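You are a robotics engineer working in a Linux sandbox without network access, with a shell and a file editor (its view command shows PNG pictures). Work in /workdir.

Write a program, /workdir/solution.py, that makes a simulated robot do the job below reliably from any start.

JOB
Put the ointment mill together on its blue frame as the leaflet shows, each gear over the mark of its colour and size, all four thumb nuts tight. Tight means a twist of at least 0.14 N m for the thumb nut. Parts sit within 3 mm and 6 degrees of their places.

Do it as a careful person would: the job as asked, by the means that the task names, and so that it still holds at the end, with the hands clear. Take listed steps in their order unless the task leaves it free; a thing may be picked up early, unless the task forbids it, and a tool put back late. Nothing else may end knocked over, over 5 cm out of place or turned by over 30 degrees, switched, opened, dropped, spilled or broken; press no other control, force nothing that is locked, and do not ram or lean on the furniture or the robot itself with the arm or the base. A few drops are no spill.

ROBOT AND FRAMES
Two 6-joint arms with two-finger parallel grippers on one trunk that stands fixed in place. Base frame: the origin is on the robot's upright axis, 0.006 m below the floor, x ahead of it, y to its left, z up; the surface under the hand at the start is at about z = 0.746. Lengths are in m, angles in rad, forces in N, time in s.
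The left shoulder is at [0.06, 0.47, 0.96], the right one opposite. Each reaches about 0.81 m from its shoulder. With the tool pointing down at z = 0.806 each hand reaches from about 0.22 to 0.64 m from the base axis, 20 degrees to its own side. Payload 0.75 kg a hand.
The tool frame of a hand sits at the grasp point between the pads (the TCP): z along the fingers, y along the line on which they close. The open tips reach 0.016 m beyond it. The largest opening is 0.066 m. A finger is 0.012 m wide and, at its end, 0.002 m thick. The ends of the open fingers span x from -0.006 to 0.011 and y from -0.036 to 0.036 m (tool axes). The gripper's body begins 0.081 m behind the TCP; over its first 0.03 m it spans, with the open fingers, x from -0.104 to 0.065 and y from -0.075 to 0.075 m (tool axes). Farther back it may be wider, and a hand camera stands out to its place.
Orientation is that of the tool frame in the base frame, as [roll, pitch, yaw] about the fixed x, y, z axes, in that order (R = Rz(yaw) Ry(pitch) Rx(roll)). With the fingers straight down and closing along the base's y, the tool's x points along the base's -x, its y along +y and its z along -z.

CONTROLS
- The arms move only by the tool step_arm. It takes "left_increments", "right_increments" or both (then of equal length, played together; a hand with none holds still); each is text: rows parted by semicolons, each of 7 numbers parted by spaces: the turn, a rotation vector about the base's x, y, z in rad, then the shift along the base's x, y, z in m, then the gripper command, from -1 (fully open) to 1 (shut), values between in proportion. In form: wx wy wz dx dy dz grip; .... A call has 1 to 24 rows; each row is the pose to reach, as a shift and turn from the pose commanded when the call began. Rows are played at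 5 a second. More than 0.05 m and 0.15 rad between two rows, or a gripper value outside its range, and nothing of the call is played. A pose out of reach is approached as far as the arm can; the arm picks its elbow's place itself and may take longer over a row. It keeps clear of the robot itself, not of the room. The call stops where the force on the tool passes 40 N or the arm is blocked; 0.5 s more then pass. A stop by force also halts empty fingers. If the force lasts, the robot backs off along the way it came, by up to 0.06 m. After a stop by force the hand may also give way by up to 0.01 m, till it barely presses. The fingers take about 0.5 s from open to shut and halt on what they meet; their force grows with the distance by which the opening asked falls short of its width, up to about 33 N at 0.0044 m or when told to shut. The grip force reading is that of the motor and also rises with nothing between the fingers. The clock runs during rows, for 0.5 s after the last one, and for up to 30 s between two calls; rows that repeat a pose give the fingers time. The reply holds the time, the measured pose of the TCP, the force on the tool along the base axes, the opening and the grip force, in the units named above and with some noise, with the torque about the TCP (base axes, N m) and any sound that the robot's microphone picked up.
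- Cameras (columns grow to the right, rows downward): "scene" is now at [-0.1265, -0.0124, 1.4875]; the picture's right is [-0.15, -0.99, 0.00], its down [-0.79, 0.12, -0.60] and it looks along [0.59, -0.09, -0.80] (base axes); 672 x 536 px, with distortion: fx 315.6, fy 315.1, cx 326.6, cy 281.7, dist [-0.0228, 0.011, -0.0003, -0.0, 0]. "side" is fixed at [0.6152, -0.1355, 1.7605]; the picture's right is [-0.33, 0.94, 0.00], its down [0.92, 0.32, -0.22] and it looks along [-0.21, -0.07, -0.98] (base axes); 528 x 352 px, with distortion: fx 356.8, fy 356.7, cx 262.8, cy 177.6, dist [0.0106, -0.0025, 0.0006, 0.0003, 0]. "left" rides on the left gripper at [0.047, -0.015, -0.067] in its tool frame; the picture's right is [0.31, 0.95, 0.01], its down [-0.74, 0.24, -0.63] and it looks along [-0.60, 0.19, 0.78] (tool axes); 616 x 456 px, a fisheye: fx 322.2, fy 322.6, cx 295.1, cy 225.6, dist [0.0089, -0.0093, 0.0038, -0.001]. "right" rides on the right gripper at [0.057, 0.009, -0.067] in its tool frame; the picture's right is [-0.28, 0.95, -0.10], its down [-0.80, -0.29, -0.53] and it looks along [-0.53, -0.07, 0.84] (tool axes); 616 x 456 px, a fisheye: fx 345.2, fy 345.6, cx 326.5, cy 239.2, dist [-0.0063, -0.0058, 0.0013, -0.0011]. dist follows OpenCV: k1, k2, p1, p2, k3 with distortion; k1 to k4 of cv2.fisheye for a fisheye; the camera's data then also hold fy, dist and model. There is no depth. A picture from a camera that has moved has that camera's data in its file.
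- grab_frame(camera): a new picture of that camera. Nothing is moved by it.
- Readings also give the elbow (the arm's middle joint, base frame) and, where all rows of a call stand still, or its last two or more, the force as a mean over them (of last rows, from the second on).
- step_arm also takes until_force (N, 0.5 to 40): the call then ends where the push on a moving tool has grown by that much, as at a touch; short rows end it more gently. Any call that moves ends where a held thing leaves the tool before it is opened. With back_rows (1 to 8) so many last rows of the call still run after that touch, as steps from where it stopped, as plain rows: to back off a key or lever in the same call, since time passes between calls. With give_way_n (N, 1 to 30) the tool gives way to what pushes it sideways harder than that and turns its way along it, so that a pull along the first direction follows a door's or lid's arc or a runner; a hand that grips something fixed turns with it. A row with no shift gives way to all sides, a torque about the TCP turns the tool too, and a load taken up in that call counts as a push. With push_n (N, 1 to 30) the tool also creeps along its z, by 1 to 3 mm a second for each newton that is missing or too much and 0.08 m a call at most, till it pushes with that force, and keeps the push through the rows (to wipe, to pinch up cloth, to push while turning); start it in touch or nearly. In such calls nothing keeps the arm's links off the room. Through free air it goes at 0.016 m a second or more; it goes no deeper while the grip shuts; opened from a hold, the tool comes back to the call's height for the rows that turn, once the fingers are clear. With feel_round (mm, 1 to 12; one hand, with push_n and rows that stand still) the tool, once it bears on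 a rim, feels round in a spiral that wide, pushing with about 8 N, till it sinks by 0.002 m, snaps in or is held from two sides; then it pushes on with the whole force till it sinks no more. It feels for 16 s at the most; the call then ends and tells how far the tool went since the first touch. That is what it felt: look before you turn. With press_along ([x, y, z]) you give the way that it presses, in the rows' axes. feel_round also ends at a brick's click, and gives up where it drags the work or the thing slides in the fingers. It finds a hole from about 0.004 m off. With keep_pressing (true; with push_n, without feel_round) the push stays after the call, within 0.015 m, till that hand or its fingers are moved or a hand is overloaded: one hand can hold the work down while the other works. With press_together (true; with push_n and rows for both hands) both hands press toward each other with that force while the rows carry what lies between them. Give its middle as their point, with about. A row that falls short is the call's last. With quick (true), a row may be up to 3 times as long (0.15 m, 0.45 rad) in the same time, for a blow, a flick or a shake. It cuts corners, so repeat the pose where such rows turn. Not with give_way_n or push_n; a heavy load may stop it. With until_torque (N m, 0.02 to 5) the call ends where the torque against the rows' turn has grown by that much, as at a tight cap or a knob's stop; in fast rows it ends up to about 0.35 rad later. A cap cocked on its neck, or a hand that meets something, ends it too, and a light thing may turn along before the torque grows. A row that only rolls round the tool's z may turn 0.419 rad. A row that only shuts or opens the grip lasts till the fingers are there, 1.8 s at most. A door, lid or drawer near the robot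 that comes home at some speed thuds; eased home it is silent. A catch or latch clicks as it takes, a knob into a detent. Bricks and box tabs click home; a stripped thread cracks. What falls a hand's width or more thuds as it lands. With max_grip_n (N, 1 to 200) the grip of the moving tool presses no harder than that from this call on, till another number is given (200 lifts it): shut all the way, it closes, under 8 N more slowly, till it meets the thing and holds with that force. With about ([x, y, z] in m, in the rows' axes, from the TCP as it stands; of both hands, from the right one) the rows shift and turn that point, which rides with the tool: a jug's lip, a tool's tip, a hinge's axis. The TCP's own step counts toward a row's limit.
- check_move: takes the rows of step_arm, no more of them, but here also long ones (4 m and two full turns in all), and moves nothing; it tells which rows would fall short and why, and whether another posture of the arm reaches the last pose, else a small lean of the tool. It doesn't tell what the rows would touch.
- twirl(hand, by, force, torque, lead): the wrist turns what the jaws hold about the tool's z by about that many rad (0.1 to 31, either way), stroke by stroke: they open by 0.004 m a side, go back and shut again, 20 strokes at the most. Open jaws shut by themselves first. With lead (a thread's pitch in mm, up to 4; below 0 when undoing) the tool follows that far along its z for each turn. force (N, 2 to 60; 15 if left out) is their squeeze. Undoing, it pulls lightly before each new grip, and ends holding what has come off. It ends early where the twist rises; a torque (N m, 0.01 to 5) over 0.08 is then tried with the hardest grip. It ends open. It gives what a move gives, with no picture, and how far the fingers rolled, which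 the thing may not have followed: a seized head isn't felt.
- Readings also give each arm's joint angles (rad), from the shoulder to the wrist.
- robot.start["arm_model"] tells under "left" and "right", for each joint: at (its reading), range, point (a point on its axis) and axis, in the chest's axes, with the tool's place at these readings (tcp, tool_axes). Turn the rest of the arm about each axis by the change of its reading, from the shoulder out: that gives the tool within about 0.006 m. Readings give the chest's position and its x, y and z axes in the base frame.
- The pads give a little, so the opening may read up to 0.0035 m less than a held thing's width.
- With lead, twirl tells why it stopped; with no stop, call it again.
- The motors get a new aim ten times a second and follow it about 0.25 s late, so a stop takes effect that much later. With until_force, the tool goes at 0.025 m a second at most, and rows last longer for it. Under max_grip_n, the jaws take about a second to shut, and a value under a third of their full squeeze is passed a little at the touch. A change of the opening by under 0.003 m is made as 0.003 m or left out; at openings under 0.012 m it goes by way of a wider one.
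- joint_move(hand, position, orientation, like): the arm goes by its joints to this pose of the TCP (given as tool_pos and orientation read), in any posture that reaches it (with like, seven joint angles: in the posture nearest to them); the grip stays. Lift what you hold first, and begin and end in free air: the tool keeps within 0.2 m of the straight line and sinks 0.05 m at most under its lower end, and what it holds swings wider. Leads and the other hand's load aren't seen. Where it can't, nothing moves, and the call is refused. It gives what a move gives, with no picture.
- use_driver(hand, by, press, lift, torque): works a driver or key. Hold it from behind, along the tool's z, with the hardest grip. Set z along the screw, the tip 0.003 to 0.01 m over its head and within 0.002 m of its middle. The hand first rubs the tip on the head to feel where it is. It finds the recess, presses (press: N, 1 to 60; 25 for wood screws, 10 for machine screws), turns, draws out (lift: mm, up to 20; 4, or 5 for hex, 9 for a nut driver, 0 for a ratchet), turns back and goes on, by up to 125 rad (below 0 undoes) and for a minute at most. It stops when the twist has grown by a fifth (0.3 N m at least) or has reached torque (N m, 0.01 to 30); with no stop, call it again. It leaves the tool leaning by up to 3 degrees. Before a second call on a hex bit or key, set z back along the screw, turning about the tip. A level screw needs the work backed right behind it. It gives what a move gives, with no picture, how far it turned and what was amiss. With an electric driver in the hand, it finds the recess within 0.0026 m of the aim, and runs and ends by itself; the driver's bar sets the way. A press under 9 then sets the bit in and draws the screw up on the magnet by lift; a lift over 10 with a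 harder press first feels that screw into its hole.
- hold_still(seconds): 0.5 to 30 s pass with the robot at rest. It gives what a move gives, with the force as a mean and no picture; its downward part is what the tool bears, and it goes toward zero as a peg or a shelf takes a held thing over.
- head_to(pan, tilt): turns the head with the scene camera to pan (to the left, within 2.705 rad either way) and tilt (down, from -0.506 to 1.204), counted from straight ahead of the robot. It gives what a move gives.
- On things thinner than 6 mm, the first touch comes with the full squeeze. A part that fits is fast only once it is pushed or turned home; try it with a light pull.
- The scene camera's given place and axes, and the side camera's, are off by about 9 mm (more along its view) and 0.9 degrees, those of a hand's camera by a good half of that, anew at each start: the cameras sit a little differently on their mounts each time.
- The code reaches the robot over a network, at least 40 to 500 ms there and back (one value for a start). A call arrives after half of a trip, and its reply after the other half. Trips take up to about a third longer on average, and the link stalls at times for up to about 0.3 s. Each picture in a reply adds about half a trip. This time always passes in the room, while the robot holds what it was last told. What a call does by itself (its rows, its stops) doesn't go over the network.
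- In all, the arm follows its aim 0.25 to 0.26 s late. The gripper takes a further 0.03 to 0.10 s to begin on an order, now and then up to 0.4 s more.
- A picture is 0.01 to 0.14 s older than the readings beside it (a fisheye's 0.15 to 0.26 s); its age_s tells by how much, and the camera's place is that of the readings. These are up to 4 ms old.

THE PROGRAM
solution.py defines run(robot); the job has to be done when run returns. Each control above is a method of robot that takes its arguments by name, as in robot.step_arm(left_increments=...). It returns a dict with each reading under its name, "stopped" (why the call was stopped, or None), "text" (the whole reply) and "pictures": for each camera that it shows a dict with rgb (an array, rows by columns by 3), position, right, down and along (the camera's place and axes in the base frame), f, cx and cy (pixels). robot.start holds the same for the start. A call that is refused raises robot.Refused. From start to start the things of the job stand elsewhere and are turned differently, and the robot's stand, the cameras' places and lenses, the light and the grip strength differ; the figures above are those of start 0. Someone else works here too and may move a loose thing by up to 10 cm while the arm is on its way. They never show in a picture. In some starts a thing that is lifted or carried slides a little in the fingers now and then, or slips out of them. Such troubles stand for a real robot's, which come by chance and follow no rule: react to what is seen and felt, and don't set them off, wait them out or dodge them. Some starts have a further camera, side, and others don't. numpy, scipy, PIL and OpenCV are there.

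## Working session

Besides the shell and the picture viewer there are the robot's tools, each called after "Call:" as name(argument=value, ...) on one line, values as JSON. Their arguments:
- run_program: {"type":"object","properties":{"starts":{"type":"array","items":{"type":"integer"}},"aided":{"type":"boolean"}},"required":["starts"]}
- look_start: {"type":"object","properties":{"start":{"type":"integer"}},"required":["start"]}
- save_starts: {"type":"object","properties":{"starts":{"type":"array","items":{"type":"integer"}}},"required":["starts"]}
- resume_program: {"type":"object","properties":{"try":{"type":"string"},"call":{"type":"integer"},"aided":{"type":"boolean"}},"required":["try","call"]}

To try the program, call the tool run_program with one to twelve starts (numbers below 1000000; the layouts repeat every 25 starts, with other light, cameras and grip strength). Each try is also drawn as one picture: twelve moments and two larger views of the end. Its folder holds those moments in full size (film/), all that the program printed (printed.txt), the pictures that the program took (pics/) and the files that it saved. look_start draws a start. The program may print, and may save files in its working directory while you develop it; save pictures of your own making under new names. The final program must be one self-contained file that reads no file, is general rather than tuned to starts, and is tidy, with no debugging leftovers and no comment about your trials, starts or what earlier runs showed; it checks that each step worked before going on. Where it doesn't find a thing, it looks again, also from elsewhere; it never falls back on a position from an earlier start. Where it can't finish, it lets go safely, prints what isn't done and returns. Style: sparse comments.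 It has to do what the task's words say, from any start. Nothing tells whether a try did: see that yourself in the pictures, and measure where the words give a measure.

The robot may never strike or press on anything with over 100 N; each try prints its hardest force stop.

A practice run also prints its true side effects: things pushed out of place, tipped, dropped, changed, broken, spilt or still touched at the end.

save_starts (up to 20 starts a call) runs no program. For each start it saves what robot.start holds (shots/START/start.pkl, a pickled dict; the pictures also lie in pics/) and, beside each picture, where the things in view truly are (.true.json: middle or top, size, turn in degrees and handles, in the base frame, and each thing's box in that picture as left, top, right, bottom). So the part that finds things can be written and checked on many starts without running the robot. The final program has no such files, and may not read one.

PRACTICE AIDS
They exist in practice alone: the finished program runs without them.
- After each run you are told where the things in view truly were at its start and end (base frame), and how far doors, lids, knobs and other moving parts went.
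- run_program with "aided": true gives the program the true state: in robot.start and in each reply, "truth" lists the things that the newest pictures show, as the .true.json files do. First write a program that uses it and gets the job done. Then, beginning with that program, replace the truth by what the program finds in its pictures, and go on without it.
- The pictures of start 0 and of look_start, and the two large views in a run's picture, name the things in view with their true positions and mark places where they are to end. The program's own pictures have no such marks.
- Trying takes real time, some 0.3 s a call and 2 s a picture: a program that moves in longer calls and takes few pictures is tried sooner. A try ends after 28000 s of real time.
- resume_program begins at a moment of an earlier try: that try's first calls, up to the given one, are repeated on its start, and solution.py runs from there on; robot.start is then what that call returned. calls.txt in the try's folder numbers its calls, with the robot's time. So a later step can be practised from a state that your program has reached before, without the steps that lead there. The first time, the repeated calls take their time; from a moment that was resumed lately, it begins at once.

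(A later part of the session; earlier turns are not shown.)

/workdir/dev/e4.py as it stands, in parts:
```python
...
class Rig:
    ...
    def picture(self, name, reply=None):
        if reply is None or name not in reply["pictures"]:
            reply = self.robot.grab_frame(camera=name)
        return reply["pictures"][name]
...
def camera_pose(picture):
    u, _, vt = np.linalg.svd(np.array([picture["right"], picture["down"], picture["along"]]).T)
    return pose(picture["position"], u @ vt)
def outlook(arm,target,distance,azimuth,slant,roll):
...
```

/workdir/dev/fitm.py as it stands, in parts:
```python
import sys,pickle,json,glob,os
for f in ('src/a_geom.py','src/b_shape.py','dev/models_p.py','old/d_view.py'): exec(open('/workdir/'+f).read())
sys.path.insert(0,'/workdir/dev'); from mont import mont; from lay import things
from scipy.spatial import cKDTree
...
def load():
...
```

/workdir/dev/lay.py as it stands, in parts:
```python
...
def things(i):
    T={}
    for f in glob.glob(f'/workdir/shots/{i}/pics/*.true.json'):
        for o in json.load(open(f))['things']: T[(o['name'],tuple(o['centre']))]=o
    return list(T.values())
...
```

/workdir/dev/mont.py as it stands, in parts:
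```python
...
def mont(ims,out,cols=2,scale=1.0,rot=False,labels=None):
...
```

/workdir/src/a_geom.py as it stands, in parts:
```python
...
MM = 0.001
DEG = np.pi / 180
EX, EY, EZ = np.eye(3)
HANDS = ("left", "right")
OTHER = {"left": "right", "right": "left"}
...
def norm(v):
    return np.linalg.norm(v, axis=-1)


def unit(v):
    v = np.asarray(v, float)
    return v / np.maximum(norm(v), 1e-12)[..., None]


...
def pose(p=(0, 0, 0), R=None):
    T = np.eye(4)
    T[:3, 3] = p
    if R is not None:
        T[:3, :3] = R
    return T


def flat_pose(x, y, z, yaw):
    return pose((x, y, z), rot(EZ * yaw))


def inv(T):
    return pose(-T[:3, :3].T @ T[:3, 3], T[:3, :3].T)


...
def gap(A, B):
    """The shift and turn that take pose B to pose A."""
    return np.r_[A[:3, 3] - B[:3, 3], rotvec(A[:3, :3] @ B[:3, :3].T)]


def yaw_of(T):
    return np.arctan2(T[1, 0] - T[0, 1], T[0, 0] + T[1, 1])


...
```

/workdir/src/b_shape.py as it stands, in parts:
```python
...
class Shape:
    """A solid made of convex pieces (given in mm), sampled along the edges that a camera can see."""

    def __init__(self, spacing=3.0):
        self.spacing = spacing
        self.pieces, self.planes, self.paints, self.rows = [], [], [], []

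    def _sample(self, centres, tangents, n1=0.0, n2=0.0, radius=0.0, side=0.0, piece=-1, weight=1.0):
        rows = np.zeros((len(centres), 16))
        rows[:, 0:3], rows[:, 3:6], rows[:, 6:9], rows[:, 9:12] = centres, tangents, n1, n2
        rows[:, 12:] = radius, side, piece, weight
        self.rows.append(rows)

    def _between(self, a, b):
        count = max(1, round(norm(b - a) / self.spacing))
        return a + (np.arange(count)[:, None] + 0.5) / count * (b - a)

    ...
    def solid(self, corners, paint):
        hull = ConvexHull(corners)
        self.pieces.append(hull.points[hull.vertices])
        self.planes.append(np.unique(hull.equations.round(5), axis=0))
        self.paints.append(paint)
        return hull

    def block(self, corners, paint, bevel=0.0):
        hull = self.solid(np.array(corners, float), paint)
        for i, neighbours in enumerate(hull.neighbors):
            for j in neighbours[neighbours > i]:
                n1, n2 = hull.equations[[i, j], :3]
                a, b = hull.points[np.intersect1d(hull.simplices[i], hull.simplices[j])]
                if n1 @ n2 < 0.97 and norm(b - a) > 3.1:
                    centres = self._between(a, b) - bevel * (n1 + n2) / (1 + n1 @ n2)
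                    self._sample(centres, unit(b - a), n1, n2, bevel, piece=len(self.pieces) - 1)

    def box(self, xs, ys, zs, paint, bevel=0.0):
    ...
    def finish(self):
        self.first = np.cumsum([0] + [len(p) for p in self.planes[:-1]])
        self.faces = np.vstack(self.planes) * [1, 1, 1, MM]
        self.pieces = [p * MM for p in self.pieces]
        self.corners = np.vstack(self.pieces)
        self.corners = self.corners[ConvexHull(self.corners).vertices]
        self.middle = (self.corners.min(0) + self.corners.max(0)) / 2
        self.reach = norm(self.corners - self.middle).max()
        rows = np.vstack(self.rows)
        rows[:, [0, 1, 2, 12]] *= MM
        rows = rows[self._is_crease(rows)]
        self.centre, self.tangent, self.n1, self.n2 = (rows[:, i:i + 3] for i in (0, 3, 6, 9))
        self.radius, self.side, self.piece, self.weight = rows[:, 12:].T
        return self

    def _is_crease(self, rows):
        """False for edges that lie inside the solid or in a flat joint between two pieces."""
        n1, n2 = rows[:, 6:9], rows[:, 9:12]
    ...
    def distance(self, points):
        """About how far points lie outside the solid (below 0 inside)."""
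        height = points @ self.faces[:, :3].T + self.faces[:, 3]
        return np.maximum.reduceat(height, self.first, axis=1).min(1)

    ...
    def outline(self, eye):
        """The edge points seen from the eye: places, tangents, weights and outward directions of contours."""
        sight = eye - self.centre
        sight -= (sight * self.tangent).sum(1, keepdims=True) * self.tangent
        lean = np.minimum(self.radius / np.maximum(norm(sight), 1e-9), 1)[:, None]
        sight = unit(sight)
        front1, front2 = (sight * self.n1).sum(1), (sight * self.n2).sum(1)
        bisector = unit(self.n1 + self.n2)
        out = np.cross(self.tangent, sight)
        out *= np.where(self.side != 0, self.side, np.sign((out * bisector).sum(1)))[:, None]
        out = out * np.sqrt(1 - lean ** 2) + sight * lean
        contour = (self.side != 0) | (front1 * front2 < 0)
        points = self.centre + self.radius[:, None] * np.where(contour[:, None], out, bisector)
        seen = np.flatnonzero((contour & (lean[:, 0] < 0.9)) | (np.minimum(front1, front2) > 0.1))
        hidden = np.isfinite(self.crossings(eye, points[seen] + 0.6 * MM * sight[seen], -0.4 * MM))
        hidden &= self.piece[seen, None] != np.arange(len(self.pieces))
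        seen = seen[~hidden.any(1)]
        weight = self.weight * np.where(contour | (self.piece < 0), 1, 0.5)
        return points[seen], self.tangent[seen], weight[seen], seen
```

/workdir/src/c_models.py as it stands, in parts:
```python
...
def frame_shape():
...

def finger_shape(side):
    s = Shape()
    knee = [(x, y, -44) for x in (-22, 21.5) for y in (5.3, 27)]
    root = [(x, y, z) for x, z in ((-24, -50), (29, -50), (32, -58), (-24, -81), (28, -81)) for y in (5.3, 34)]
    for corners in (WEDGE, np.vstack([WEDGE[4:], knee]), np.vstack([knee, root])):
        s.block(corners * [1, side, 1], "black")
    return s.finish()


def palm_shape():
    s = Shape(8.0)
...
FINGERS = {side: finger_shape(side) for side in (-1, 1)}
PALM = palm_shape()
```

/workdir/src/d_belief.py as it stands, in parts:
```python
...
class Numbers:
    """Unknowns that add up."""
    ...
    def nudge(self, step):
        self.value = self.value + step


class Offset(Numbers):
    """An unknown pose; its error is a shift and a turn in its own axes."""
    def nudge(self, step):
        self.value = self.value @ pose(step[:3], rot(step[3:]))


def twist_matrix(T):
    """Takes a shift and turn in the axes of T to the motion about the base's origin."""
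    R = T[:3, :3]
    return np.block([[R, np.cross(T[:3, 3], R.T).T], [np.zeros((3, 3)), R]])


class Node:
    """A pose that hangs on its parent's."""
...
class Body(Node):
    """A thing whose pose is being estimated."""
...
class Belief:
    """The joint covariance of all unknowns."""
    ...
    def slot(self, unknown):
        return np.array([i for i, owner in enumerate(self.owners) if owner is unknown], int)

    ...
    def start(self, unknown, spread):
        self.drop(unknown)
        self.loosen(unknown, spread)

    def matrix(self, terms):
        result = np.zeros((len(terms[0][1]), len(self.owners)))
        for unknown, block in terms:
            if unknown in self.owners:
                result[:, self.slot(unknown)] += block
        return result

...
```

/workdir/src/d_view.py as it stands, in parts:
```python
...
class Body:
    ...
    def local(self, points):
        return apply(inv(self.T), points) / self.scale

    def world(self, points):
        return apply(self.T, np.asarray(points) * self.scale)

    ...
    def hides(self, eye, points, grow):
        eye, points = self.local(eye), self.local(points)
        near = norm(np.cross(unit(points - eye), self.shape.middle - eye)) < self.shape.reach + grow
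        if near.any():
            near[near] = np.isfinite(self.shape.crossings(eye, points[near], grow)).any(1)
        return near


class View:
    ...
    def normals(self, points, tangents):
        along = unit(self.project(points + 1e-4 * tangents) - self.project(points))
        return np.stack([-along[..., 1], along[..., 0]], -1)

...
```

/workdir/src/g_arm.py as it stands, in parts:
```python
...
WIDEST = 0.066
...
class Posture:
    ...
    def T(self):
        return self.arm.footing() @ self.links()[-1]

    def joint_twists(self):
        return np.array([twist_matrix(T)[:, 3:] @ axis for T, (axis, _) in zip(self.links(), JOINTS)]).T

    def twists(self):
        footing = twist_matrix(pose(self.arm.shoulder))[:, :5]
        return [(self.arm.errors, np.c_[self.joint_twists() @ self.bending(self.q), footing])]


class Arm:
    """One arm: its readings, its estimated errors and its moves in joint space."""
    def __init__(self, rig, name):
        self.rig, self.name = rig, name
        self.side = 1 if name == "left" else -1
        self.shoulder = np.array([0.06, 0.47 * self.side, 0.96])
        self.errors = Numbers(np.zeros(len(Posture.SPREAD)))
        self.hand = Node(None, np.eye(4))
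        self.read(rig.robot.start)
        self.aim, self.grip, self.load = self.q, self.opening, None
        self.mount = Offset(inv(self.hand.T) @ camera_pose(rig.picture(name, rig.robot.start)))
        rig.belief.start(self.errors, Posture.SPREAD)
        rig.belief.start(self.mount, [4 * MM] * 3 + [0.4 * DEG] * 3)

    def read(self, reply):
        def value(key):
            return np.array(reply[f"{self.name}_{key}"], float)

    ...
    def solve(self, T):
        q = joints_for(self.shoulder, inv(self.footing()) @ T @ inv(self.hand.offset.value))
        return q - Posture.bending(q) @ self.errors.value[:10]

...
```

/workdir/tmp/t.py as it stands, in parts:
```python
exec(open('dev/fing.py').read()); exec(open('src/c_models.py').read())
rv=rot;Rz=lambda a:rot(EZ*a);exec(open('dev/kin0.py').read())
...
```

```bash
cd /workdir
rm src/d_view.py
python3 - <<'E'
s=open('src/b_shape.py').read()
s=s.replace("""        self.reach = norm(self.corners - self.middle).max()
""","""        self.half = self.corners.max(0) - self.middle
        self.reach = norm(self.corners - self.middle).max()
""")
s=s.replace("""        self.radius, self.side, self.piece, self.weight = rows[:, 12:].T
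        return self
""","""        self.radius, self.side, self.piece, self.weight = rows[:, 12:].T
        wire = np.vstack(self.wire) * MM
        self.wire = wire[self.distance(wire) > -0.2 * MM]
        return self
""")
s=s.replace("self.pieces, self.planes, self.paints, self.rows = [], [], [], []","self.pieces, self.planes, self.paints, self.rows, self.wire = [], [], [], [], []")
s=s.replace("""        self.paints.append(paint)
        return hull

    def block(self, corners, paint, bevel=0.0):
        hull = self.solid(np.array(corners, float), paint)
        for i, neighbours in enumerate(hull.neighbors):
            for j in neighbours[neighbours > i]:
                n1, n2 = hull.equations[[i, j], :3]
                a, b = hull.points[np.intersect1d(hull.simplices[i], hull.simplices[j])]
                if n1 @ n2 < 0.97 and norm(b - a) > 3.1:
                    centres = self._between(a, b) - bevel * (n1 + n2) / (1 + n1 @ n2)
                    self._sample(centres, unit(b - a), n1, n2, bevel, piece=len(self.pieces) - 1)
""","""        self.paints.append(paint)
        edges = [(*hull.points[np.intersect1d(hull.simplices[i], hull.simplices[j])], *hull.equations[[i, j], :3])
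                 for i, neighbours in enumerate(hull.neighbors) for j in neighbours[neighbours > i]
                 if hull.equations[i, :3] @ hull.equations[j, :3] < 0.97]
        self.wire += [self.pieces[-1]] + [self._between(a, b)[1::2] for a, b, _, _ in edges]
        return edges

    def block(self, corners, paint, bevel=0.0):
        for a, b, n1, n2 in self.solid(np.array(corners, float), paint):
            if norm(b - a) > 3.1:
                centres = self._between(a, b) - bevel * (n1 + n2) / (1 + n1 @ n2)
                self._sample(centres, unit(b - a), n1, n2, bevel, piece=len(self.pieces) - 1)
""")
s=s.replace("return points[seen], self.tangent[seen], weight[seen], seen","return points[seen], self.tangent[seen], weight[seen]")
s=s.replace("places, tangents, weights and outward directions of contours.","places, tangents and weights.")
open('src/b_shape.py','w').write(s)
s=open('src/g_arm.py').read()
s=s.replace("self.aim, self.grip, self.load = self.q, self.opening, None","self.aim, self.grip, self.load = self.q, WIDEST, None")
open('src/g_arm.py','w').write(s)
E
cat > src/e_view.py <<'E'
# ---------------------------------------------------------------- pictures

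BINS = 8


def camera_pose(picture):
    u, _, vt = np.linalg.svd(np.array([picture["right"], picture["down"], picture["along"]]).T)
    return pose(picture["position"], u @ vt)


def bin_of(normals):
    return np.rint(np.arctan2(normals[..., 1], normals[..., 0]) * BINS / np.pi).astype(int) % BINS


class View:
    """A picture with its lens, its camera and the parts of the robot that block it."""

    def __init__(self, picture, camera, blockers=()):
        self.camera, self.blockers, self.T = camera, list(blockers), camera.T
        self.rgb = np.ascontiguousarray(picture["rgb"], dtype=np.uint8)
        self.size = np.array(self.rgb.shape[1::-1])
        self.focal = np.array([picture["f"], picture.get("fy", picture["f"])])
        self.centre = np.array([picture["cx"], picture["cy"]])
        self.fisheye = picture.get("model") == "fisheye"
        self.dist = np.r_[picture.get("dist", ()), np.zeros(5)]
        self.image = cv2.GaussianBlur(np.sqrt(self.rgb.astype(np.float32) + 12) * 20, (0, 0), 0.6)
        self.free = np.zeros(self.rgb.shape[:2], np.uint8)
        self.free[3:-3, 3:-3] = 1
        if self.fisheye:
            rows, columns = np.indices(self.free.shape)
            self.free[np.hypot(columns - self.size[0] / 2, rows - self.size[1] / 2) > 0.44 * norm(self.size)] = 0
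        self.distances = self._edge_distances()

    def _edge_distances(self):
        """For each direction, how many pixels it is to the nearest edge that runs that way."""
        smooth = cv2.GaussianBlur(self.image, (0, 0), 0.6)
        dx, dy = cv2.Sobel(smooth, cv2.CV_32F, 1, 0), cv2.Sobel(smooth, cv2.CV_32F, 0, 1)
        channel = np.hypot(dx, dy).argmax(2)[..., None]
        dx, dy = (np.take_along_axis(d, channel, 2)[..., 0] for d in (dx, dy))
        low = max(14.0, 2.5 * np.percentile(np.hypot(dx, dy), 30))
        edges = cv2.Canny((4 * dx).astype(np.int16), (4 * dy).astype(np.int16), 4 * low, 8 * low, L2gradient=True) > 0
        angle = np.arctan2(dy, dx)
        return np.array([cv2.distanceTransform(np.uint8(~edges | (abs(np.sin(angle - k * np.pi / BINS)) > 0.34)),
                                               cv2.DIST_L2, 3) for k in range(BINS)])

    def refresh(self):
        self.T = self.camera.T
        return self

    @property
    def eye(self):
        return self.T[:3, 3]

    def _lens(self, points):
        x, y, z = np.moveaxis(points, -1, 0)
        k = self.dist
        if self.fisheye:
            r = np.maximum(np.hypot(x, y), 1e-9)
            angle = np.arctan2(r, z)
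            a2 = np.minimum(angle * angle, 2)
            gain = angle * (1 + a2 * (k[0] + a2 * (k[1] + a2 * (k[2] + a2 * k[3])))) / r
            return np.stack([x * gain, y * gain], -1)
        x, y = x / np.maximum(z, 1e-3), y / np.maximum(z, 1e-3)
        r2 = np.minimum(x * x + y * y, 3)
        gain = 1 + r2 * (k[0] + r2 * (k[1] + r2 * k[4])) + 2 * k[2] * y + 2 * k[3] * x
        return np.stack([x * gain + k[3] * r2, y * gain + k[2] * r2], -1)

    def project(self, points):
        return self._lens((points - self.eye) @ self.T[:3, :3]) * self.focal + self.centre

    def rays(self, pixels):
        wanted = (np.asarray(pixels, float) - self.centre) / self.focal
        guess = wanted.copy()
        for _ in range(5):
            r = np.maximum(norm(guess), 1e-9)[..., None]
            ray = np.concatenate([guess, r / np.tan(r) if self.fisheye else np.ones_like(r)], -1)
            guess = guess + wanted - self._lens(ray)
        return unit(ray) @ self.T[:3, :3].T

    def cell(self, pixels):
        index = np.clip(np.rint(pixels), 0, self.size - 1).astype(np.intp)
        return index[..., 1], index[..., 0]

    def shows(self, pixels):
        return self.free[self.cell(pixels)] > 0

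    def sees(self, points, solids):
        keep = self.shows(self.project(points))
        for solid in solids:
            if keep.any():
                keep[keep] = ~solid.hides(self.eye, points[keep] + 2 * MM * unit(self.eye - points[keep]), 0.3 * MM)
        return keep

    def edges(self, solid, others=()):
        """The visible edge points of a solid: places, normals in the picture and weights."""
        points, tangents, weights = solid.shape.outline(solid.local(self.eye))
        points, tangents = solid.world(points), tangents @ solid.T[:3, :3].T
        spread = norm(np.cross(unit(points - self.eye), tangents))
        keep = self.sees(points, others) & (spread > 0.2)
        points, tangents = points[keep], tangents[keep]
        along = unit(self.project(points + 1e-4 * tangents) - self.project(points))
        return points, along[:, ::-1] * [-1, 1], (weights * np.minimum(1, 1.5 * spread))[keep]

    def slopes(self, points, origin):
        """Pixels that each point moves for a shift, a turn about the base's origin and a growth from `origin`."""
        pixels = self.project(points)
        g = np.stack([self.project(points + 1e-5 * e) - pixels for e in np.eye(3)], 2) / 1e-5
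        return np.concatenate([g, np.cross(points[:, None], g), g @ (points - origin)[..., None]], 2)

    def steps(self, pixels, normals, span, count=4):
        """Offsets and strengths (0 to 1) of the clearest changes of colour along each normal."""
        offsets = np.arange(-span - 1.5, span + 1.6, 0.5)
        line = pixels[:, None] + offsets[:, None] * normals[:, None]
        along = (normals[:, ::-1] * [1, -1])[:, None]
        profile = sum(cv2.remap(self.image, (line + d * along).astype(np.float32), None, cv2.INTER_CUBIC,
                                borderMode=cv2.BORDER_REPLICATE) for d in (-1.5, -0.5, 0.5, 1.5)) / 4
        change = norm(profile[:, 2:] - profile[:, :-2]) / np.sqrt(3)
        before, here, after = change[:, :-2], change[:, 1:-1], change[:, 2:]
        nearby = cv2.dilate(change, np.ones((1, 11), np.uint8))[:, 1:-1]
        peak = (here > before) & (here >= after) & (here > 0.35 * nearby) & self.shows(line[:, 2:-2])
        place = offsets[2:-2] + 0.25 * (after - before) / np.maximum(2 * here - before - after, 1e-6)
        strength = np.where(peak, here, 0)
        best = np.argsort(-strength, 1)[:, :count]
        strength = np.take_along_axis(strength, best, 1)
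        return np.where(strength > 0, np.take_along_axis(place, best, 1), 99), strength ** 2 / (strength ** 2 + 12)


E
cat > src/f_fit.py <<'E'
# ---------------------------------------------------------------- fitting bodies to pictures

class Sighting:
    """The edges of one body in one view, and how they move with the unknowns."""

    def __init__(self, belief, root, view, body, others):
        solid = body.solid()
        hiding = [other.solid() for other in others + view.blockers if other is not body]
        points, self.normals, self.weights = view.refresh().edges(solid, hiding)
        self.view, self.pixels = view, view.project(points)
        self.slopes = view.slopes(points, solid.T[:3, 3])
        self.across = (self.slopes * self.normals[..., None]).sum(1)
        motion = belief.matrix(body.twists()) - belief.matrix(view.camera.twists())
        self.motion = np.vstack([motion, belief.matrix([(body.scale, np.eye(1) / solid.scale)])]) @ root
        middle = points.mean(0) if len(points) else solid.middle
        blur = 0.1 * MM + 0.0005 * norm(middle - view.eye)
        floor = np.zeros((7, 7))
        floor[:6, :6] = twist_matrix(pose(middle)) * np.repeat([blur, blur / body.shape.reach], 3)
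        floor[:, 6] = np.r_[solid.T[:3, 3] - middle, 0, 0, 0, 1] * blur / body.shape.reach
        self.floor = floor @ floor.T


def align(sightings, rng):
    """Searches the range that the belief allows for the step that lays the edges on those of the pictures."""
    picks = [rng.permutation(len(s.pixels))[:220] for s in sightings]
    moves = [(s.slopes[p] @ s.motion) for s, p in zip(sightings, picks)]
    stacked = np.concatenate(moves)
    _, sizes, axes = np.linalg.svd(stacked.reshape(-1, stacked.shape[2]), full_matrices=False)
    sizes = sizes / np.sqrt(len(stacked))
    axes, sizes = axes[sizes > 0.7], sizes[sizes > 0.7]
    if not len(sizes) or sizes[0] < 1.5:
        return np.zeros(stacked.shape[2])
    moves = [m @ axes.T for m in moves]

    def merit(steps, width):
        total = 0
        for s, p, m in zip(sightings, picks, moves):
            cells = s.view.cell(s.pixels[p] + np.einsum("pak,nk->npa", m, steps, optimize=True))
            total = total + 1 / (1 + (s.view.distances[(bin_of(s.normals[p]), *cells)] / width) ** 2) @ s.weights[p]
        return total / len(stacked) - 0.004 * (steps ** 2).sum(1)

    steps = np.vstack([np.zeros(len(sizes)), 1.3 * rng.normal(size=(2500, len(sizes)))])
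    for width in np.geomspace(max(2.0, sizes[0] / 4), 1.2, 7):
        best = steps[np.argsort(-merit(steps, width))[:40]]
        scatter = rng.normal(size=(800, len(sizes))) * np.minimum(0.6 * width / sizes, 0.6)
        steps = np.vstack([best, np.tile(best, (20, 1)) + scatter])
    return best[0] @ axes


def match(sightings, moved, span, widths):
    """Least squares on the nearest edges; gives the step, its information and the share of edges that agree."""
    found = [s.view.steps(s.pixels, s.normals, span) for s in sightings]
    own = [np.zeros(7) for _ in sightings]
    for width in np.repeat(widths, 2):
        information, pull, terms, shares = np.eye(len(moved)), -moved, [], []
        for s, (offsets, strengths), twist in zip(sightings, found, own):
            fits = strengths * np.exp(-0.5 * ((offsets - (s.across @ twist)[:, None]) / width) ** 2)
            weights = s.weights * fits.max(1)
            weighted = s.across.T * weights * 0.3 / width ** 2
            h, c = weighted @ s.across, weighted @ offsets[np.arange(len(fits)), fits.argmax(1)]
            soften = np.linalg.inv(np.eye(7) + h @ s.floor)
            terms.append((soften @ h, soften @ c))
            information = information + s.motion.T @ terms[-1][0] @ s.motion
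            pull = pull + s.motion.T @ terms[-1][1]
            shares.append(weights.sum())
        step = np.linalg.solve(information, pull)
        own = [s.motion @ step + s.floor @ (c - h @ s.motion @ step) for s, (h, c) in zip(sightings, terms)]
    return step, information, sum(shares) / sum(s.weights.sum() for s in sightings)


def fit(belief, pairs, others=(), search=True):
    """Updates the belief from (view, body) pairs; gives the share of edges that agree and how many there are."""
    root, moved = belief.root(), np.zeros(len(belief.owners))
    for span, widths in [(0, None)] * search + [(7, (3, 2, 1.4)), (4, (1.4, 1.0))]:
        sightings = [Sighting(belief, root, view, body, list(others)) for view, body in pairs]
        sightings = [s for s in sightings if s.weights.sum() > 8]
        if not sightings:
            return 0.0, 0.0
        if widths is None:
            step = align(sightings, np.random.default_rng(0))
        else:
            step, information, share = match(sightings, moved, span, widths)
        belief.nudge(root @ step)
        moved = moved + step
    cov = root @ np.linalg.solve(information, root.T)
    belief.cov = (cov + cov.T) / 2
    return share, sum(s.weights.sum() for s in sightings)


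E
cat > dev/off.py <<'E'
import sys,pickle,glob,time,os
for f in sorted(glob.glob('/workdir/src/*.py')): exec(compile(open(f).read(),f,'exec'))
sys.path.insert(0,'/workdir/dev'); from mont import mont; from lay import things
np.set_printoptions(precision=2,suppress=True,linewidth=200)
def overlay(v,bodies,sc=1,focus=None,pad=15,size=None,others=(),flip=True):
    v.refresh(); al=list(dict.fromkeys(list(bodies)+list(others)+v.blockers))
    P=[v.project(v.edges(b.solid(),[o.solid() for o in al if o is not b])[0]) for b in bodies]+[np.zeros((0,2))]
    x0,y0,x1,y1=0,0,*v.size
    if focus is not None:
        q=v.project(focus.solid().world(focus.shape.corners)); x0,y0=np.clip(q.min(0)-pad,0,v.size-20).astype(int); x1,y1=np.clip(q.max(0)+pad,20,v.size).astype(int)
    if size: sc=min(size[0]/(x1-x0),size[1]/(y1-y0))
    im=cv2.resize(v.rgb[y0:y1,x0:x1,::-1],None,fx=sc,fy=sc,interpolation=cv2.INTER_CUBIC)
    im=(255*(im/255.)**0.8).astype(np.uint8)
    for p in np.vstack(P): cv2.circle(im,tuple(np.rint(((p-[x0,y0]+.5)*sc-.5)*8).astype(int).tolist()),9 if sc>1.3 else 4,(255,0,255),-1,cv2.LINE_AA,3)
    return im[::-1,::-1].copy() if flip and v.fisheye else im
def unpack(p):
    p=dict(p); p['rgb']=cv2.imdecode(p['rgb'],1); return p
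E
python3 - <<'E'
exec(open('/workdir/dev/off.py').read())
L=pickle.load(open('/workdir/runs/007_start1/log.pkl','rb'))['log']
mont([unpack(l['pic'])['rgb'][::(1 if l['cam']=='scene' else -1),::(1 if l['cam']=='scene' else -1),::-1][:456,:616].copy() for l in L[:7]+L[9:12]+L[17:]],'/workdir/tmp/m.png',4,0.75)
E
```

```text
(no output)
```

View /workdir/tmp/m.png

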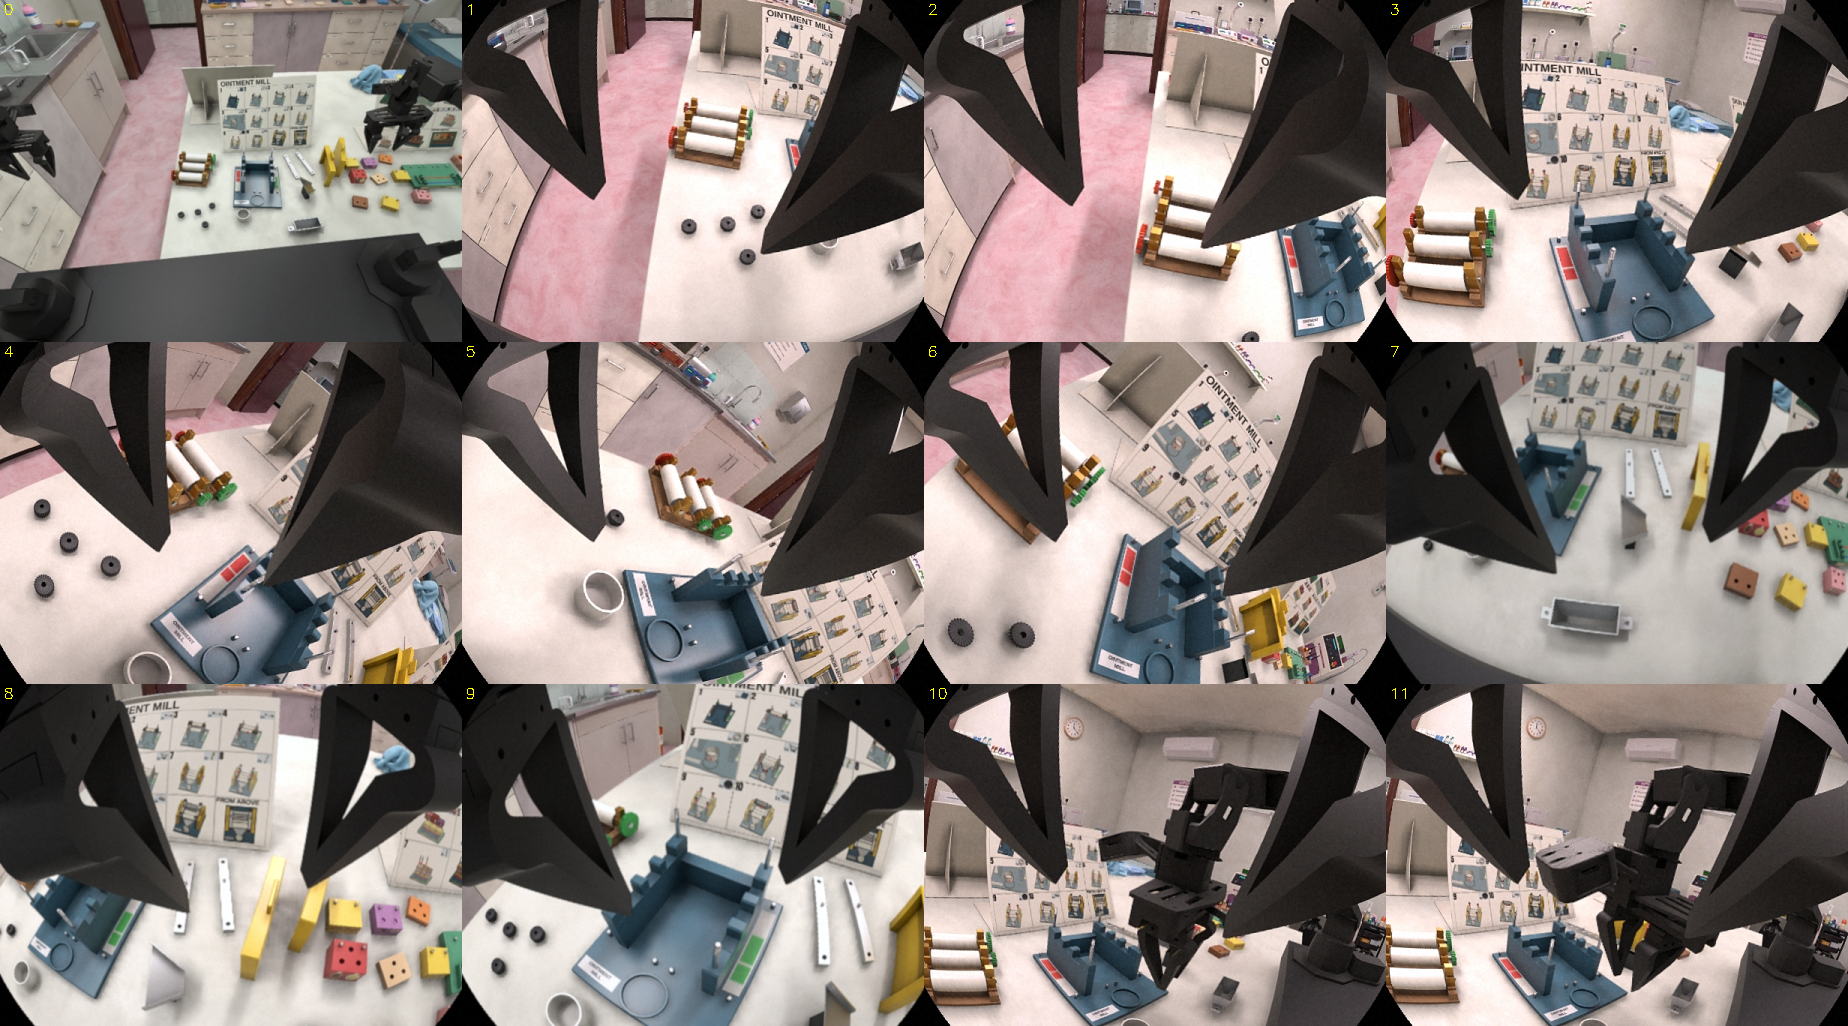

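```bash
cd /workdir; export OMP_NUM_THREADS=1 OPENBLAS_NUM_THREADS=1
python3 - <<'E'
s=open('src/c_models.py').read()
s=s.replace("""        s.block(corners * [1, side, 1], "black")
    return s.finish()
""","""        s.block(corners * [1, side, 1], "black")
    s.finish()
    s.weight = s.weight * (s.centre[:, 2] > -20 * MM)
    return s
""").replace("""def finger_shape(side):
    s = Shape()""","""def finger_shape(side):
    s = Shape(1.5, creases=0.0)""")
open('src/c_models.py','w').write(s)
s=open('src/b_shape.py').read()
s=s.replace("""spacing=3.0):
        self.spacing = spacing""","""spacing=3.0, creases=0.5):
        self.spacing, self.creases = spacing, creases""")
s=s.replace("""        seen = np.flatnonzero((contour & (lean[:, 0] < 0.9)) | (np.minimum(front1, front2) > 0.1))
""","""        weight = self.weight * np.where(contour | (self.piece < 0), 1, self.creases)
        seen = np.flatnonzero(((contour & (lean[:, 0] < 0.9)) | (np.minimum(front1, front2) > 0.1)) & (weight > 0))
""").replace("""        weight = self.weight * np.where(contour | (self.piece < 0), 1, 0.5)
""","").replace("self._between(a, b)[1::2] for","self._between(a, b, 5.0) for").replace("""    def _between(self, a, b):
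        count = max(1, round(norm(b - a) / self.spacing))""","""    def _between(self, a, b, spacing=None):
        count = max(1, round(norm(b - a) / (spacing or self.spacing)))""")
open('src/b_shape.py','w').write(s)
E
cat > dev/cal.py <<'E'
exec(open('/workdir/dev/off.py').read())
class R0:
    def __init__(s,n):
        d=pickle.load(open(f'/workdir/runs/007_start{n}/log.pkl','rb')); s.start=d['start']; s.log=d['log']; s.robot=s; s.belief=B=Belief(); s.n=n
        s.arms={h:Arm(s,h) for h in HANDS}; s.views=[]
        s.table=Node(None,pose((0.45,0,0.74))); B.start(s.table.offset,[0,0,.008,0,0,0])
        s.scale=Numbers([0.96]); B.start(s.scale,[0.03])
        s.jaw={h:Offset(np.eye(4)) for h in HANDS}
        for l in s.log:
            for a in s.arms.values():
                a.hand=Node(None,np.eye(4)); a.read(l['reply'])
            bl={h:[Body('finger',FINGERS[e],Node(a.hand,s.jaw[h]),pose(EY*e*a.opening/2)) for e in (-1,1)]+[Body('palm',PALM,a.hand,np.eye(4))] for h,a in s.arms.items()}
            p=unpack(l['pic']); c=l['cam']
            if c=='scene': cam=Node(None,camera_pose(p)); B.start(cam.offset,[.008,.008,.012]+[.9*DEG]*3); v=View(p,cam,bl['left']+bl['right'])
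            else: v=View(p,Node(s.arms[c].hand,s.arms[c].mount),bl[c][:2]+bl[OTHER[c]])
            v.cam=c; v.tag=l['tag']; s.views.append(v)
        s.truth=things(n); s.tf=[o for o in s.truth if o['name']=='mill frame'][0]
    def slack(s,v,k=1):
        hand=v.camera.parent; M=np.linalg.solve(twist_matrix(hand.T),hand.parent.joint_twists())*np.array([1,1,1,2,2,2])*1e-3
        s.belief.start(hand.offset,k*np.c_[M,np.diag([.2*MM]*3+[.0005]*3)])
    def calibrate(s,verbose=False):
        B=s.belief; o=s.tf
        s.frame=F=Body('frame',frame_shape(),s.table,flat_pose(o['centre'][0]-.45+.012,o['centre'][1]-.012,0,(o['yaw']+2)*DEG),s.scale); B.start(F.offset,[.015,.015,0,0,0,3*DEG])
        for h in HANDS:
            V=[v for v in s.views if v.cam==h]; m0=s.arms[h].mount.value
            r=fit(B,[(v,f) for v in V[:8] for f in v.blockers[:2]])
            if verbose: print(h,'fingers',np.array(r),gap(s.arms[h].mount.value,m0)*1000)
        for h in HANDS:
            B.start(s.jaw[h],[1e-9]*6)
            k=np.r_[B.slot(s.jaw[h]),B.slot(s.arms[h].mount)]; M=np.vstack([np.eye(6),np.linalg.inv(twist_matrix(s.arms[h].mount.value))])*([s.js]*3+[0]*3); B.cov[np.ix_(k,k)]+=M@M.T
        V=[v for v in s.views if v.tag=='frame']+[v for v in s.views if v.tag in('table','other')]
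        for v in V: s.slack(v)
        cov=B.cov.copy()
        r=np.array([fit(B,[(v,F)]) for v in V]).T
        if verbose: print(r[0])
        B.cov=cov; r=fit(B,[(v,F) for v in V],search=False); r2=fit(B,[(s.views[0],F)])
        if verbose:
            print('joint',np.array(r),'scene',np.array(r2),'frame',(F.T[:3,3]-np.r_[o['centre'][:2],o['foot_top_z'][0]])*1000,round(yaw_of(F.T)/DEG-o['yaw'],1),'scale',s.scale.value*1000,round(sum(o['size'])/.576*1000))
            for h in HANDS:
                print(h,(s.arms[h].errors.value*1000).round(1),'jaw',s.jaw[h].value[:3,3]*1000); print('  slack rms',np.sqrt(np.mean([gap(v.camera.parent.offset.value,np.eye(4))**2 for v in V if v.cam==h],0))*1000)
    js=0.003
if __name__=='__main__':
    for n in sys.argv[1:]:
        t=time.time(); r=R0(int(n)); r.calibrate(True); print(n,'time',time.time()-t)
    mont([overlay(v,[r.frame]+v.blockers[:2]+(v.blockers[2:] if v.tag=='other' else []),1) for v in [r.views[i] for i in (3,5,11,14,17,18)]],'/workdir/tmp/m.png',3)
E
python3 dev/cal.py 2 7 8 9 13 1
```

```text
Traceback (most recent call last):
  File "/workdir/dev/cal.py", line 44, in <module>
    t=time.time(); r=R0(int(n)); r.calibrate(True); print(n,'time',time.time()-t)
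                     ~~^^^^^^^^
  File "/workdir/dev/cal.py", line 5, in __init__
    s.arms={h:Arm(s,h) for h in HANDS}; s.views=[]
              ~~~^^^^^
  File "/workdir/src/g_arm.py", line 83, in __init__
    self.mount = Offset(inv(self.hand.T) @ camera_pose(rig.picture(name, rig.robot.start)))
                                                       ^^^^^^^^^^^
AttributeError: 'R0' object has no attribute 'picture'
```

View /workdir/tmp/m.png

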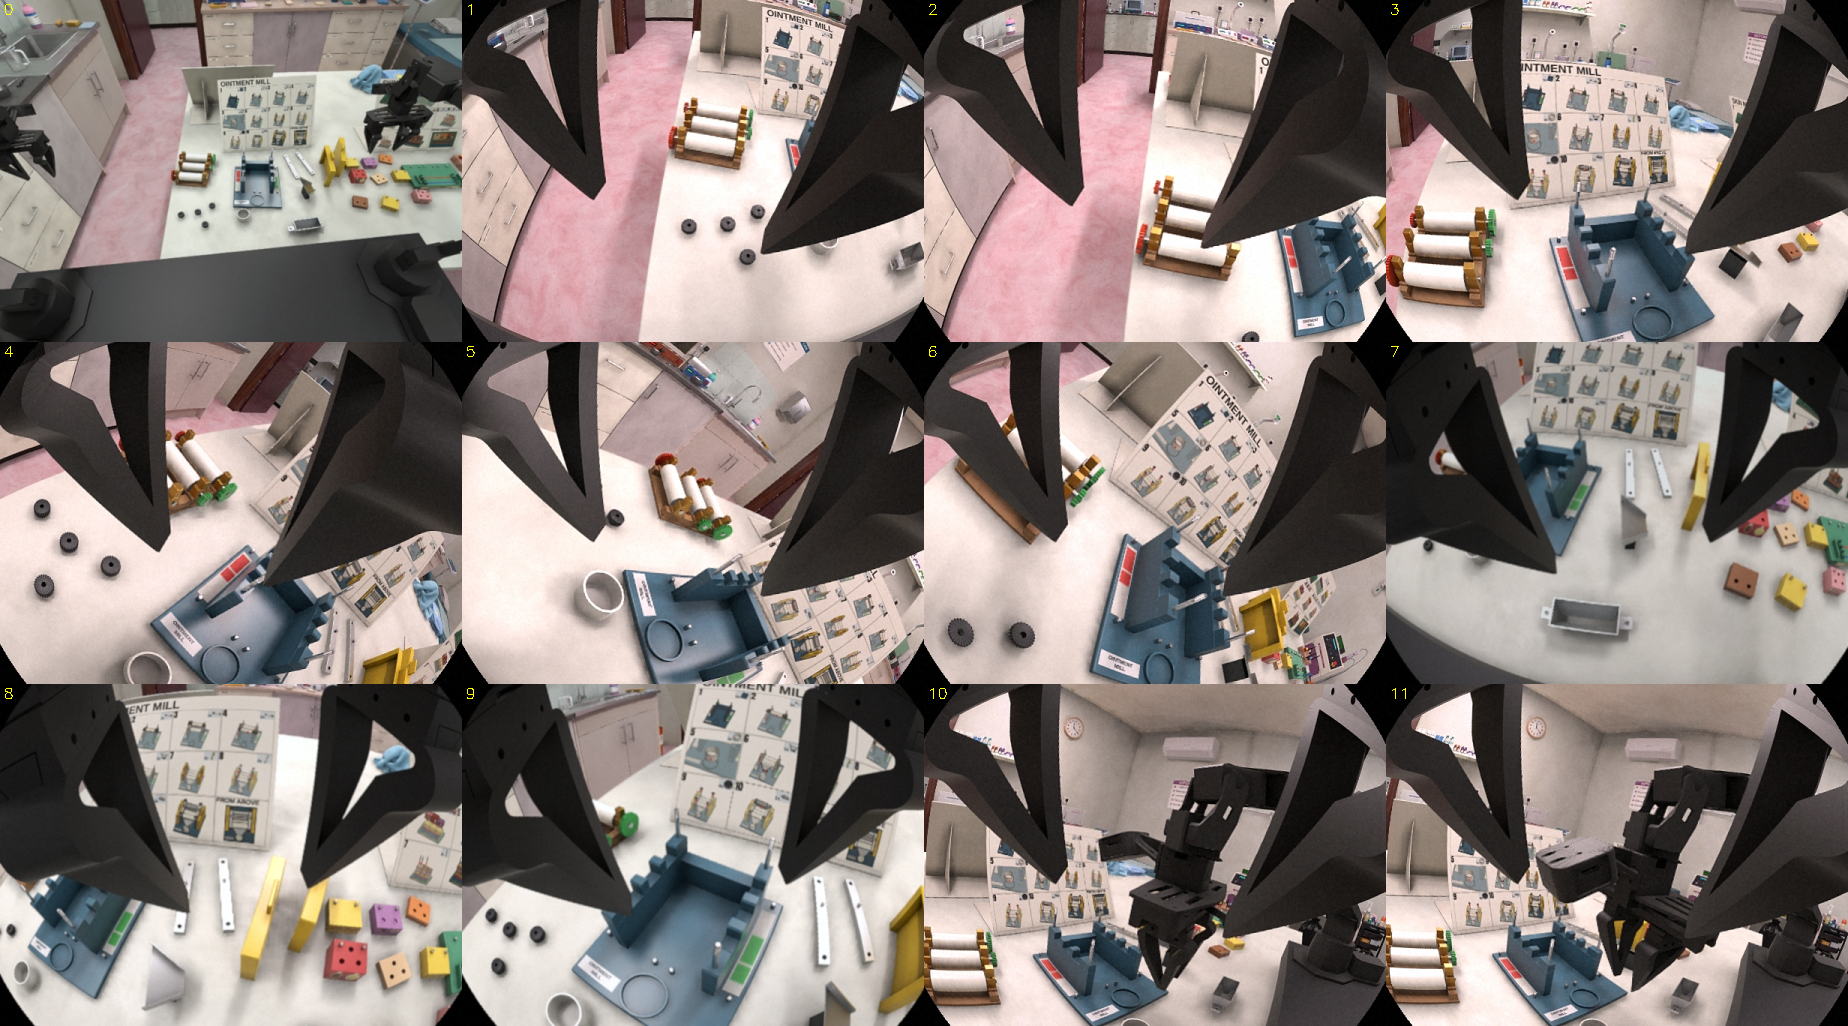

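```bash
cd /workdir; export OMP_NUM_THREADS=1 OPENBLAS_NUM_THREADS=1
sed -i 's/^    js=0.003/    js=0.003\n    def picture(s,n,r): return r["pictures"][n]/' dev/cal.py
python3 dev/cal.py 2 7 8 9 13 1
```

```text
left fingers [  0.96 915.8 ] [-1.67 -0.7  -1.57 -3.35 -3.31  7.47]
right fingers [  0.94 927.55] [-5.34 -4.55  5.94  0.79 -4.49  6.34]
[0.79 0.76 0.77 0.77 0.76 0.75 0.79 0.76 0.72 0.72 0.78 0.77 0.75 0.81 0.76 0.83 0.78 0.78]
joint [    0.77 16149.41] scene [   0.85 1145.56] frame [ 1.4  -3.25  0.59] -0.8 scale [924.96] 932
left [-16.8   2.5   7.4  36.1 -47.5  12.    4.7   0.1   1.7  -1.8  -2.1  -2.3   0.7   2.1  -2.2] jaw [-0.53  0.17  0.47]
  slack rms [0.23 0.23 0.25 0.81 0.72 0.64]
right [  0.5   8.   -7.8 -30.2  29.9 -14.    0.5  -1.3  -1.6  -0.5   2.8   2.2   1.6  -0.1   0.3] jaw [-0.76 -0.34  2.5 ]
  slack rms [0.12 0.17 0.08 0.49 0.49 0.6 ]
2 time 3.2596771717071533
left fingers [  0.93 912.73] [ 2.92 -1.46 -1.18 -4.82  3.18 12.14]
right fingers [  0.95 922.95] [ 2.2  -0.64 -0.4   9.32  1.26 -3.1 ]
[0.78 0.78 0.75 0.74 0.78 0.72 0.82 0.82 0.76 0.74 0.72 0.82 0.72 0.77 0.75 0.74 0.77 0.77]
joint [    0.76 15681.65] scene [   0.84 1134.92] frame [-3.94  0.88  0.92] 0.1 scale [957.25] 964
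left [-6.5 -1.8 -1.7  5.5  0.8 29.3  5.4 -1.5 -1.6 -0.3 -1.9  1.9  1.  -1.9  2.6] jaw [-0.07 -0.17  1.43]
  slack rms [0.26 0.21 0.26 0.48 0.75 0.91]
right [ -5.4  -9.4   5.4  30.8  17.5 -10.9   5.9   2.9  -2.5   0.2   2.9  -1.4  -1.8   3.1   3.9] jaw [-0.61  0.65  0.07]
  slack rms [0.29 0.21 0.28 0.7  1.16 0.82]
7 time 3.370140790939331
left fingers [  0.93 922.44] [ 8.24  0.95 -5.98  4.78  3.72 -6.03]
right fingers [  0.94 915.91] [-3.87 -0.76 -1.02 -2.06 -2.5  -2.77]
[0.78 0.77 0.78 0.77 0.76 0.76 0.75 0.78 0.82 0.77 0.8  0.71 0.75 0.79 0.8  0.69 0.77 0.78]
joint [    0.77 14572.7 ] scene [   0.8 1145.5] frame [-3.01 -1.85  0.22] 0.2 scale [993.11] 1000
left [-9.8  4.  -6.6 27.8 26.9 23.7 -5.  -0.9  0.4  0.4  1.3 -2.5 -0.1 -0.6 -0. ] jaw [-0.19  0.53  0.2 ]
  slack rms [0.24 0.33 0.88 1.21 0.74 1.22]
right [ 11.8   0.4  -1.8 -37.7  23.4  41.6   0.9   2.1  -0.8   0.5   0.6   1.   -0.7  -0.3   1.2] jaw [-0.73  0.14  0.4 ]
  slack rms [0.16 0.15 0.17 0.35 0.55 0.5 ]
8 time 3.4091899394989014
left fingers [  0.92 916.71] [-2.8  -0.8   0.91  4.5  -2.49 -1.46]
right fingers [  0.95 925.13] [  1.94   2.32   0.95 -12.28   1.37   4.6 ]
[0.76 0.74 0.75 0.71 0.75 0.73 0.81 0.79 0.75 0.81 0.84 0.79 0.74 0.75 0.78 0.79 0.7  0.71]
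joint [    0.76 15351.51] scene [   0.85 1157.13] frame [-1.67 -5.24  2.  ] -0.0 scale [928.2] 932
left [ -8.2  -0.9  -7.8 -11.9  -8.7 -14.5   5.8  -0.2  -2.4  -0.3   1.8   0.2   1.2  -1.3   2. ] jaw [-0.4  -0.23  0.59]
  slack rms [0.22 0.17 0.22 0.47 0.9  1.36]
right [ 10.5   6.4  -4.2 -58.9  22.8 -14.7   3.8   0.4   1.8  -0.3   0.2   2.   -0.3  -2.   -1.5] jaw [-0.35 -0.12 -0.41]
  slack rms [0.24 0.24 0.17 0.8  1.07 1.09]
9 time 3.4585275650024414
left fingers [  0.95 922.35] [-4.92  3.98  1.03  8.68 -1.03  0.52]
right fingers [  0.96 917.7 ] [-0.25  0.85 -9.75 -0.38 -1.53 -4.33]
[0.8  0.79 0.73 0.76 0.74 0.72 0.83 0.81 0.75 0.74 0.75 0.82 0.72 0.74 0.72 0.79 0.75 0.75]
joint [    0.76 14196.35] scene [   0.81 1151.76] frame [ 2.43 -2.71  1.18] 0.0 scale [935.74] 941
left [ -1.9  -0.5  -1.3  -1.1 -12.2 -36.5   4.1  -2.    1.   -1.    1.5  -1.9   0.5  -1.4   1. ] jaw [ 0.06 -0.08  0.84]
  slack rms [0.24 0.16 0.21 0.54 0.66 0.64]
right [ 10.3   2.5  -0.5 -34.1 -20.2 -35.4   5.2  -0.1   0.8  -0.3  -0.9   0.3  -0.5  -0.5  -0.8] jaw [-0.51  0.14  0.06]
  slack rms [0.14 0.13 0.12 0.54 0.57 0.95]
13 time 3.4503931999206543
left fingers [  0.96 918.96] [ 3.17 -0.36  3.62  3.28  8.28 -6.29]
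right fingers [  0.95 918.62] [-1.89 -1.12 -5.33 -0.02 -0.35 -2.61]
[0.81 0.84 0.81 0.8  0.8  0.8  0.79 0.79 0.75 0.72 0.72 0.78 0.81 0.84 0.71 0.76 0.81 0.82]
joint [    0.79 15322.43] scene [   0.82 1162.94] frame [-4.1  -3.86  1.81] 0.1 scale [918.77] 925
left [  6.9   3.2   0.6 -33.4  19.   41.1   2.2  -0.2   1.7  -0.4   2.8  -0.5   2.   -0.1  -0.7] jaw [-0.56  0.14  0.47]
  slack rms [0.19 0.19 0.15 0.75 0.63 0.63]
right [ 10.2   3.9  -5.6 -42.   28.6 -21.2   6.4   1.1  -2.6  -0.1  -0.2   0.6  -0.3  -0.7   0.6] jaw [-0.35  0.19  0.29]
  slack rms [0.15 0.13 0.09 0.51 0.54 0.78]
1 time 3.402512311935425
```

```bash
cd /workdir; export OMP_NUM_THREADS=1 OPENBLAS_NUM_THREADS=1
cat > tmp/t2.py <<'E'
__name__='x'; exec(open('dev/cal.py').read())
ims=[]
for n in (1,7):
    r=R0(n); r.calibrate()
    for v in r.views[17:19]:
        v.rgb=(255*(v.rgb/255.)**.6).astype(np.uint8)
        ims.append(overlay(v,v.blockers[2:],2.2)[200:920,330:1000].copy())
    print(r.arms['right'].mount.value[:3,3]*1000)
mont(ims[:2]+ims[3:],'tmp/m.png',3,0.9)
E
python3 tmp/t2.py
```

```text
[ 49.79  13.97 -74.79]
[ 53.14  14.05 -68.88]
```

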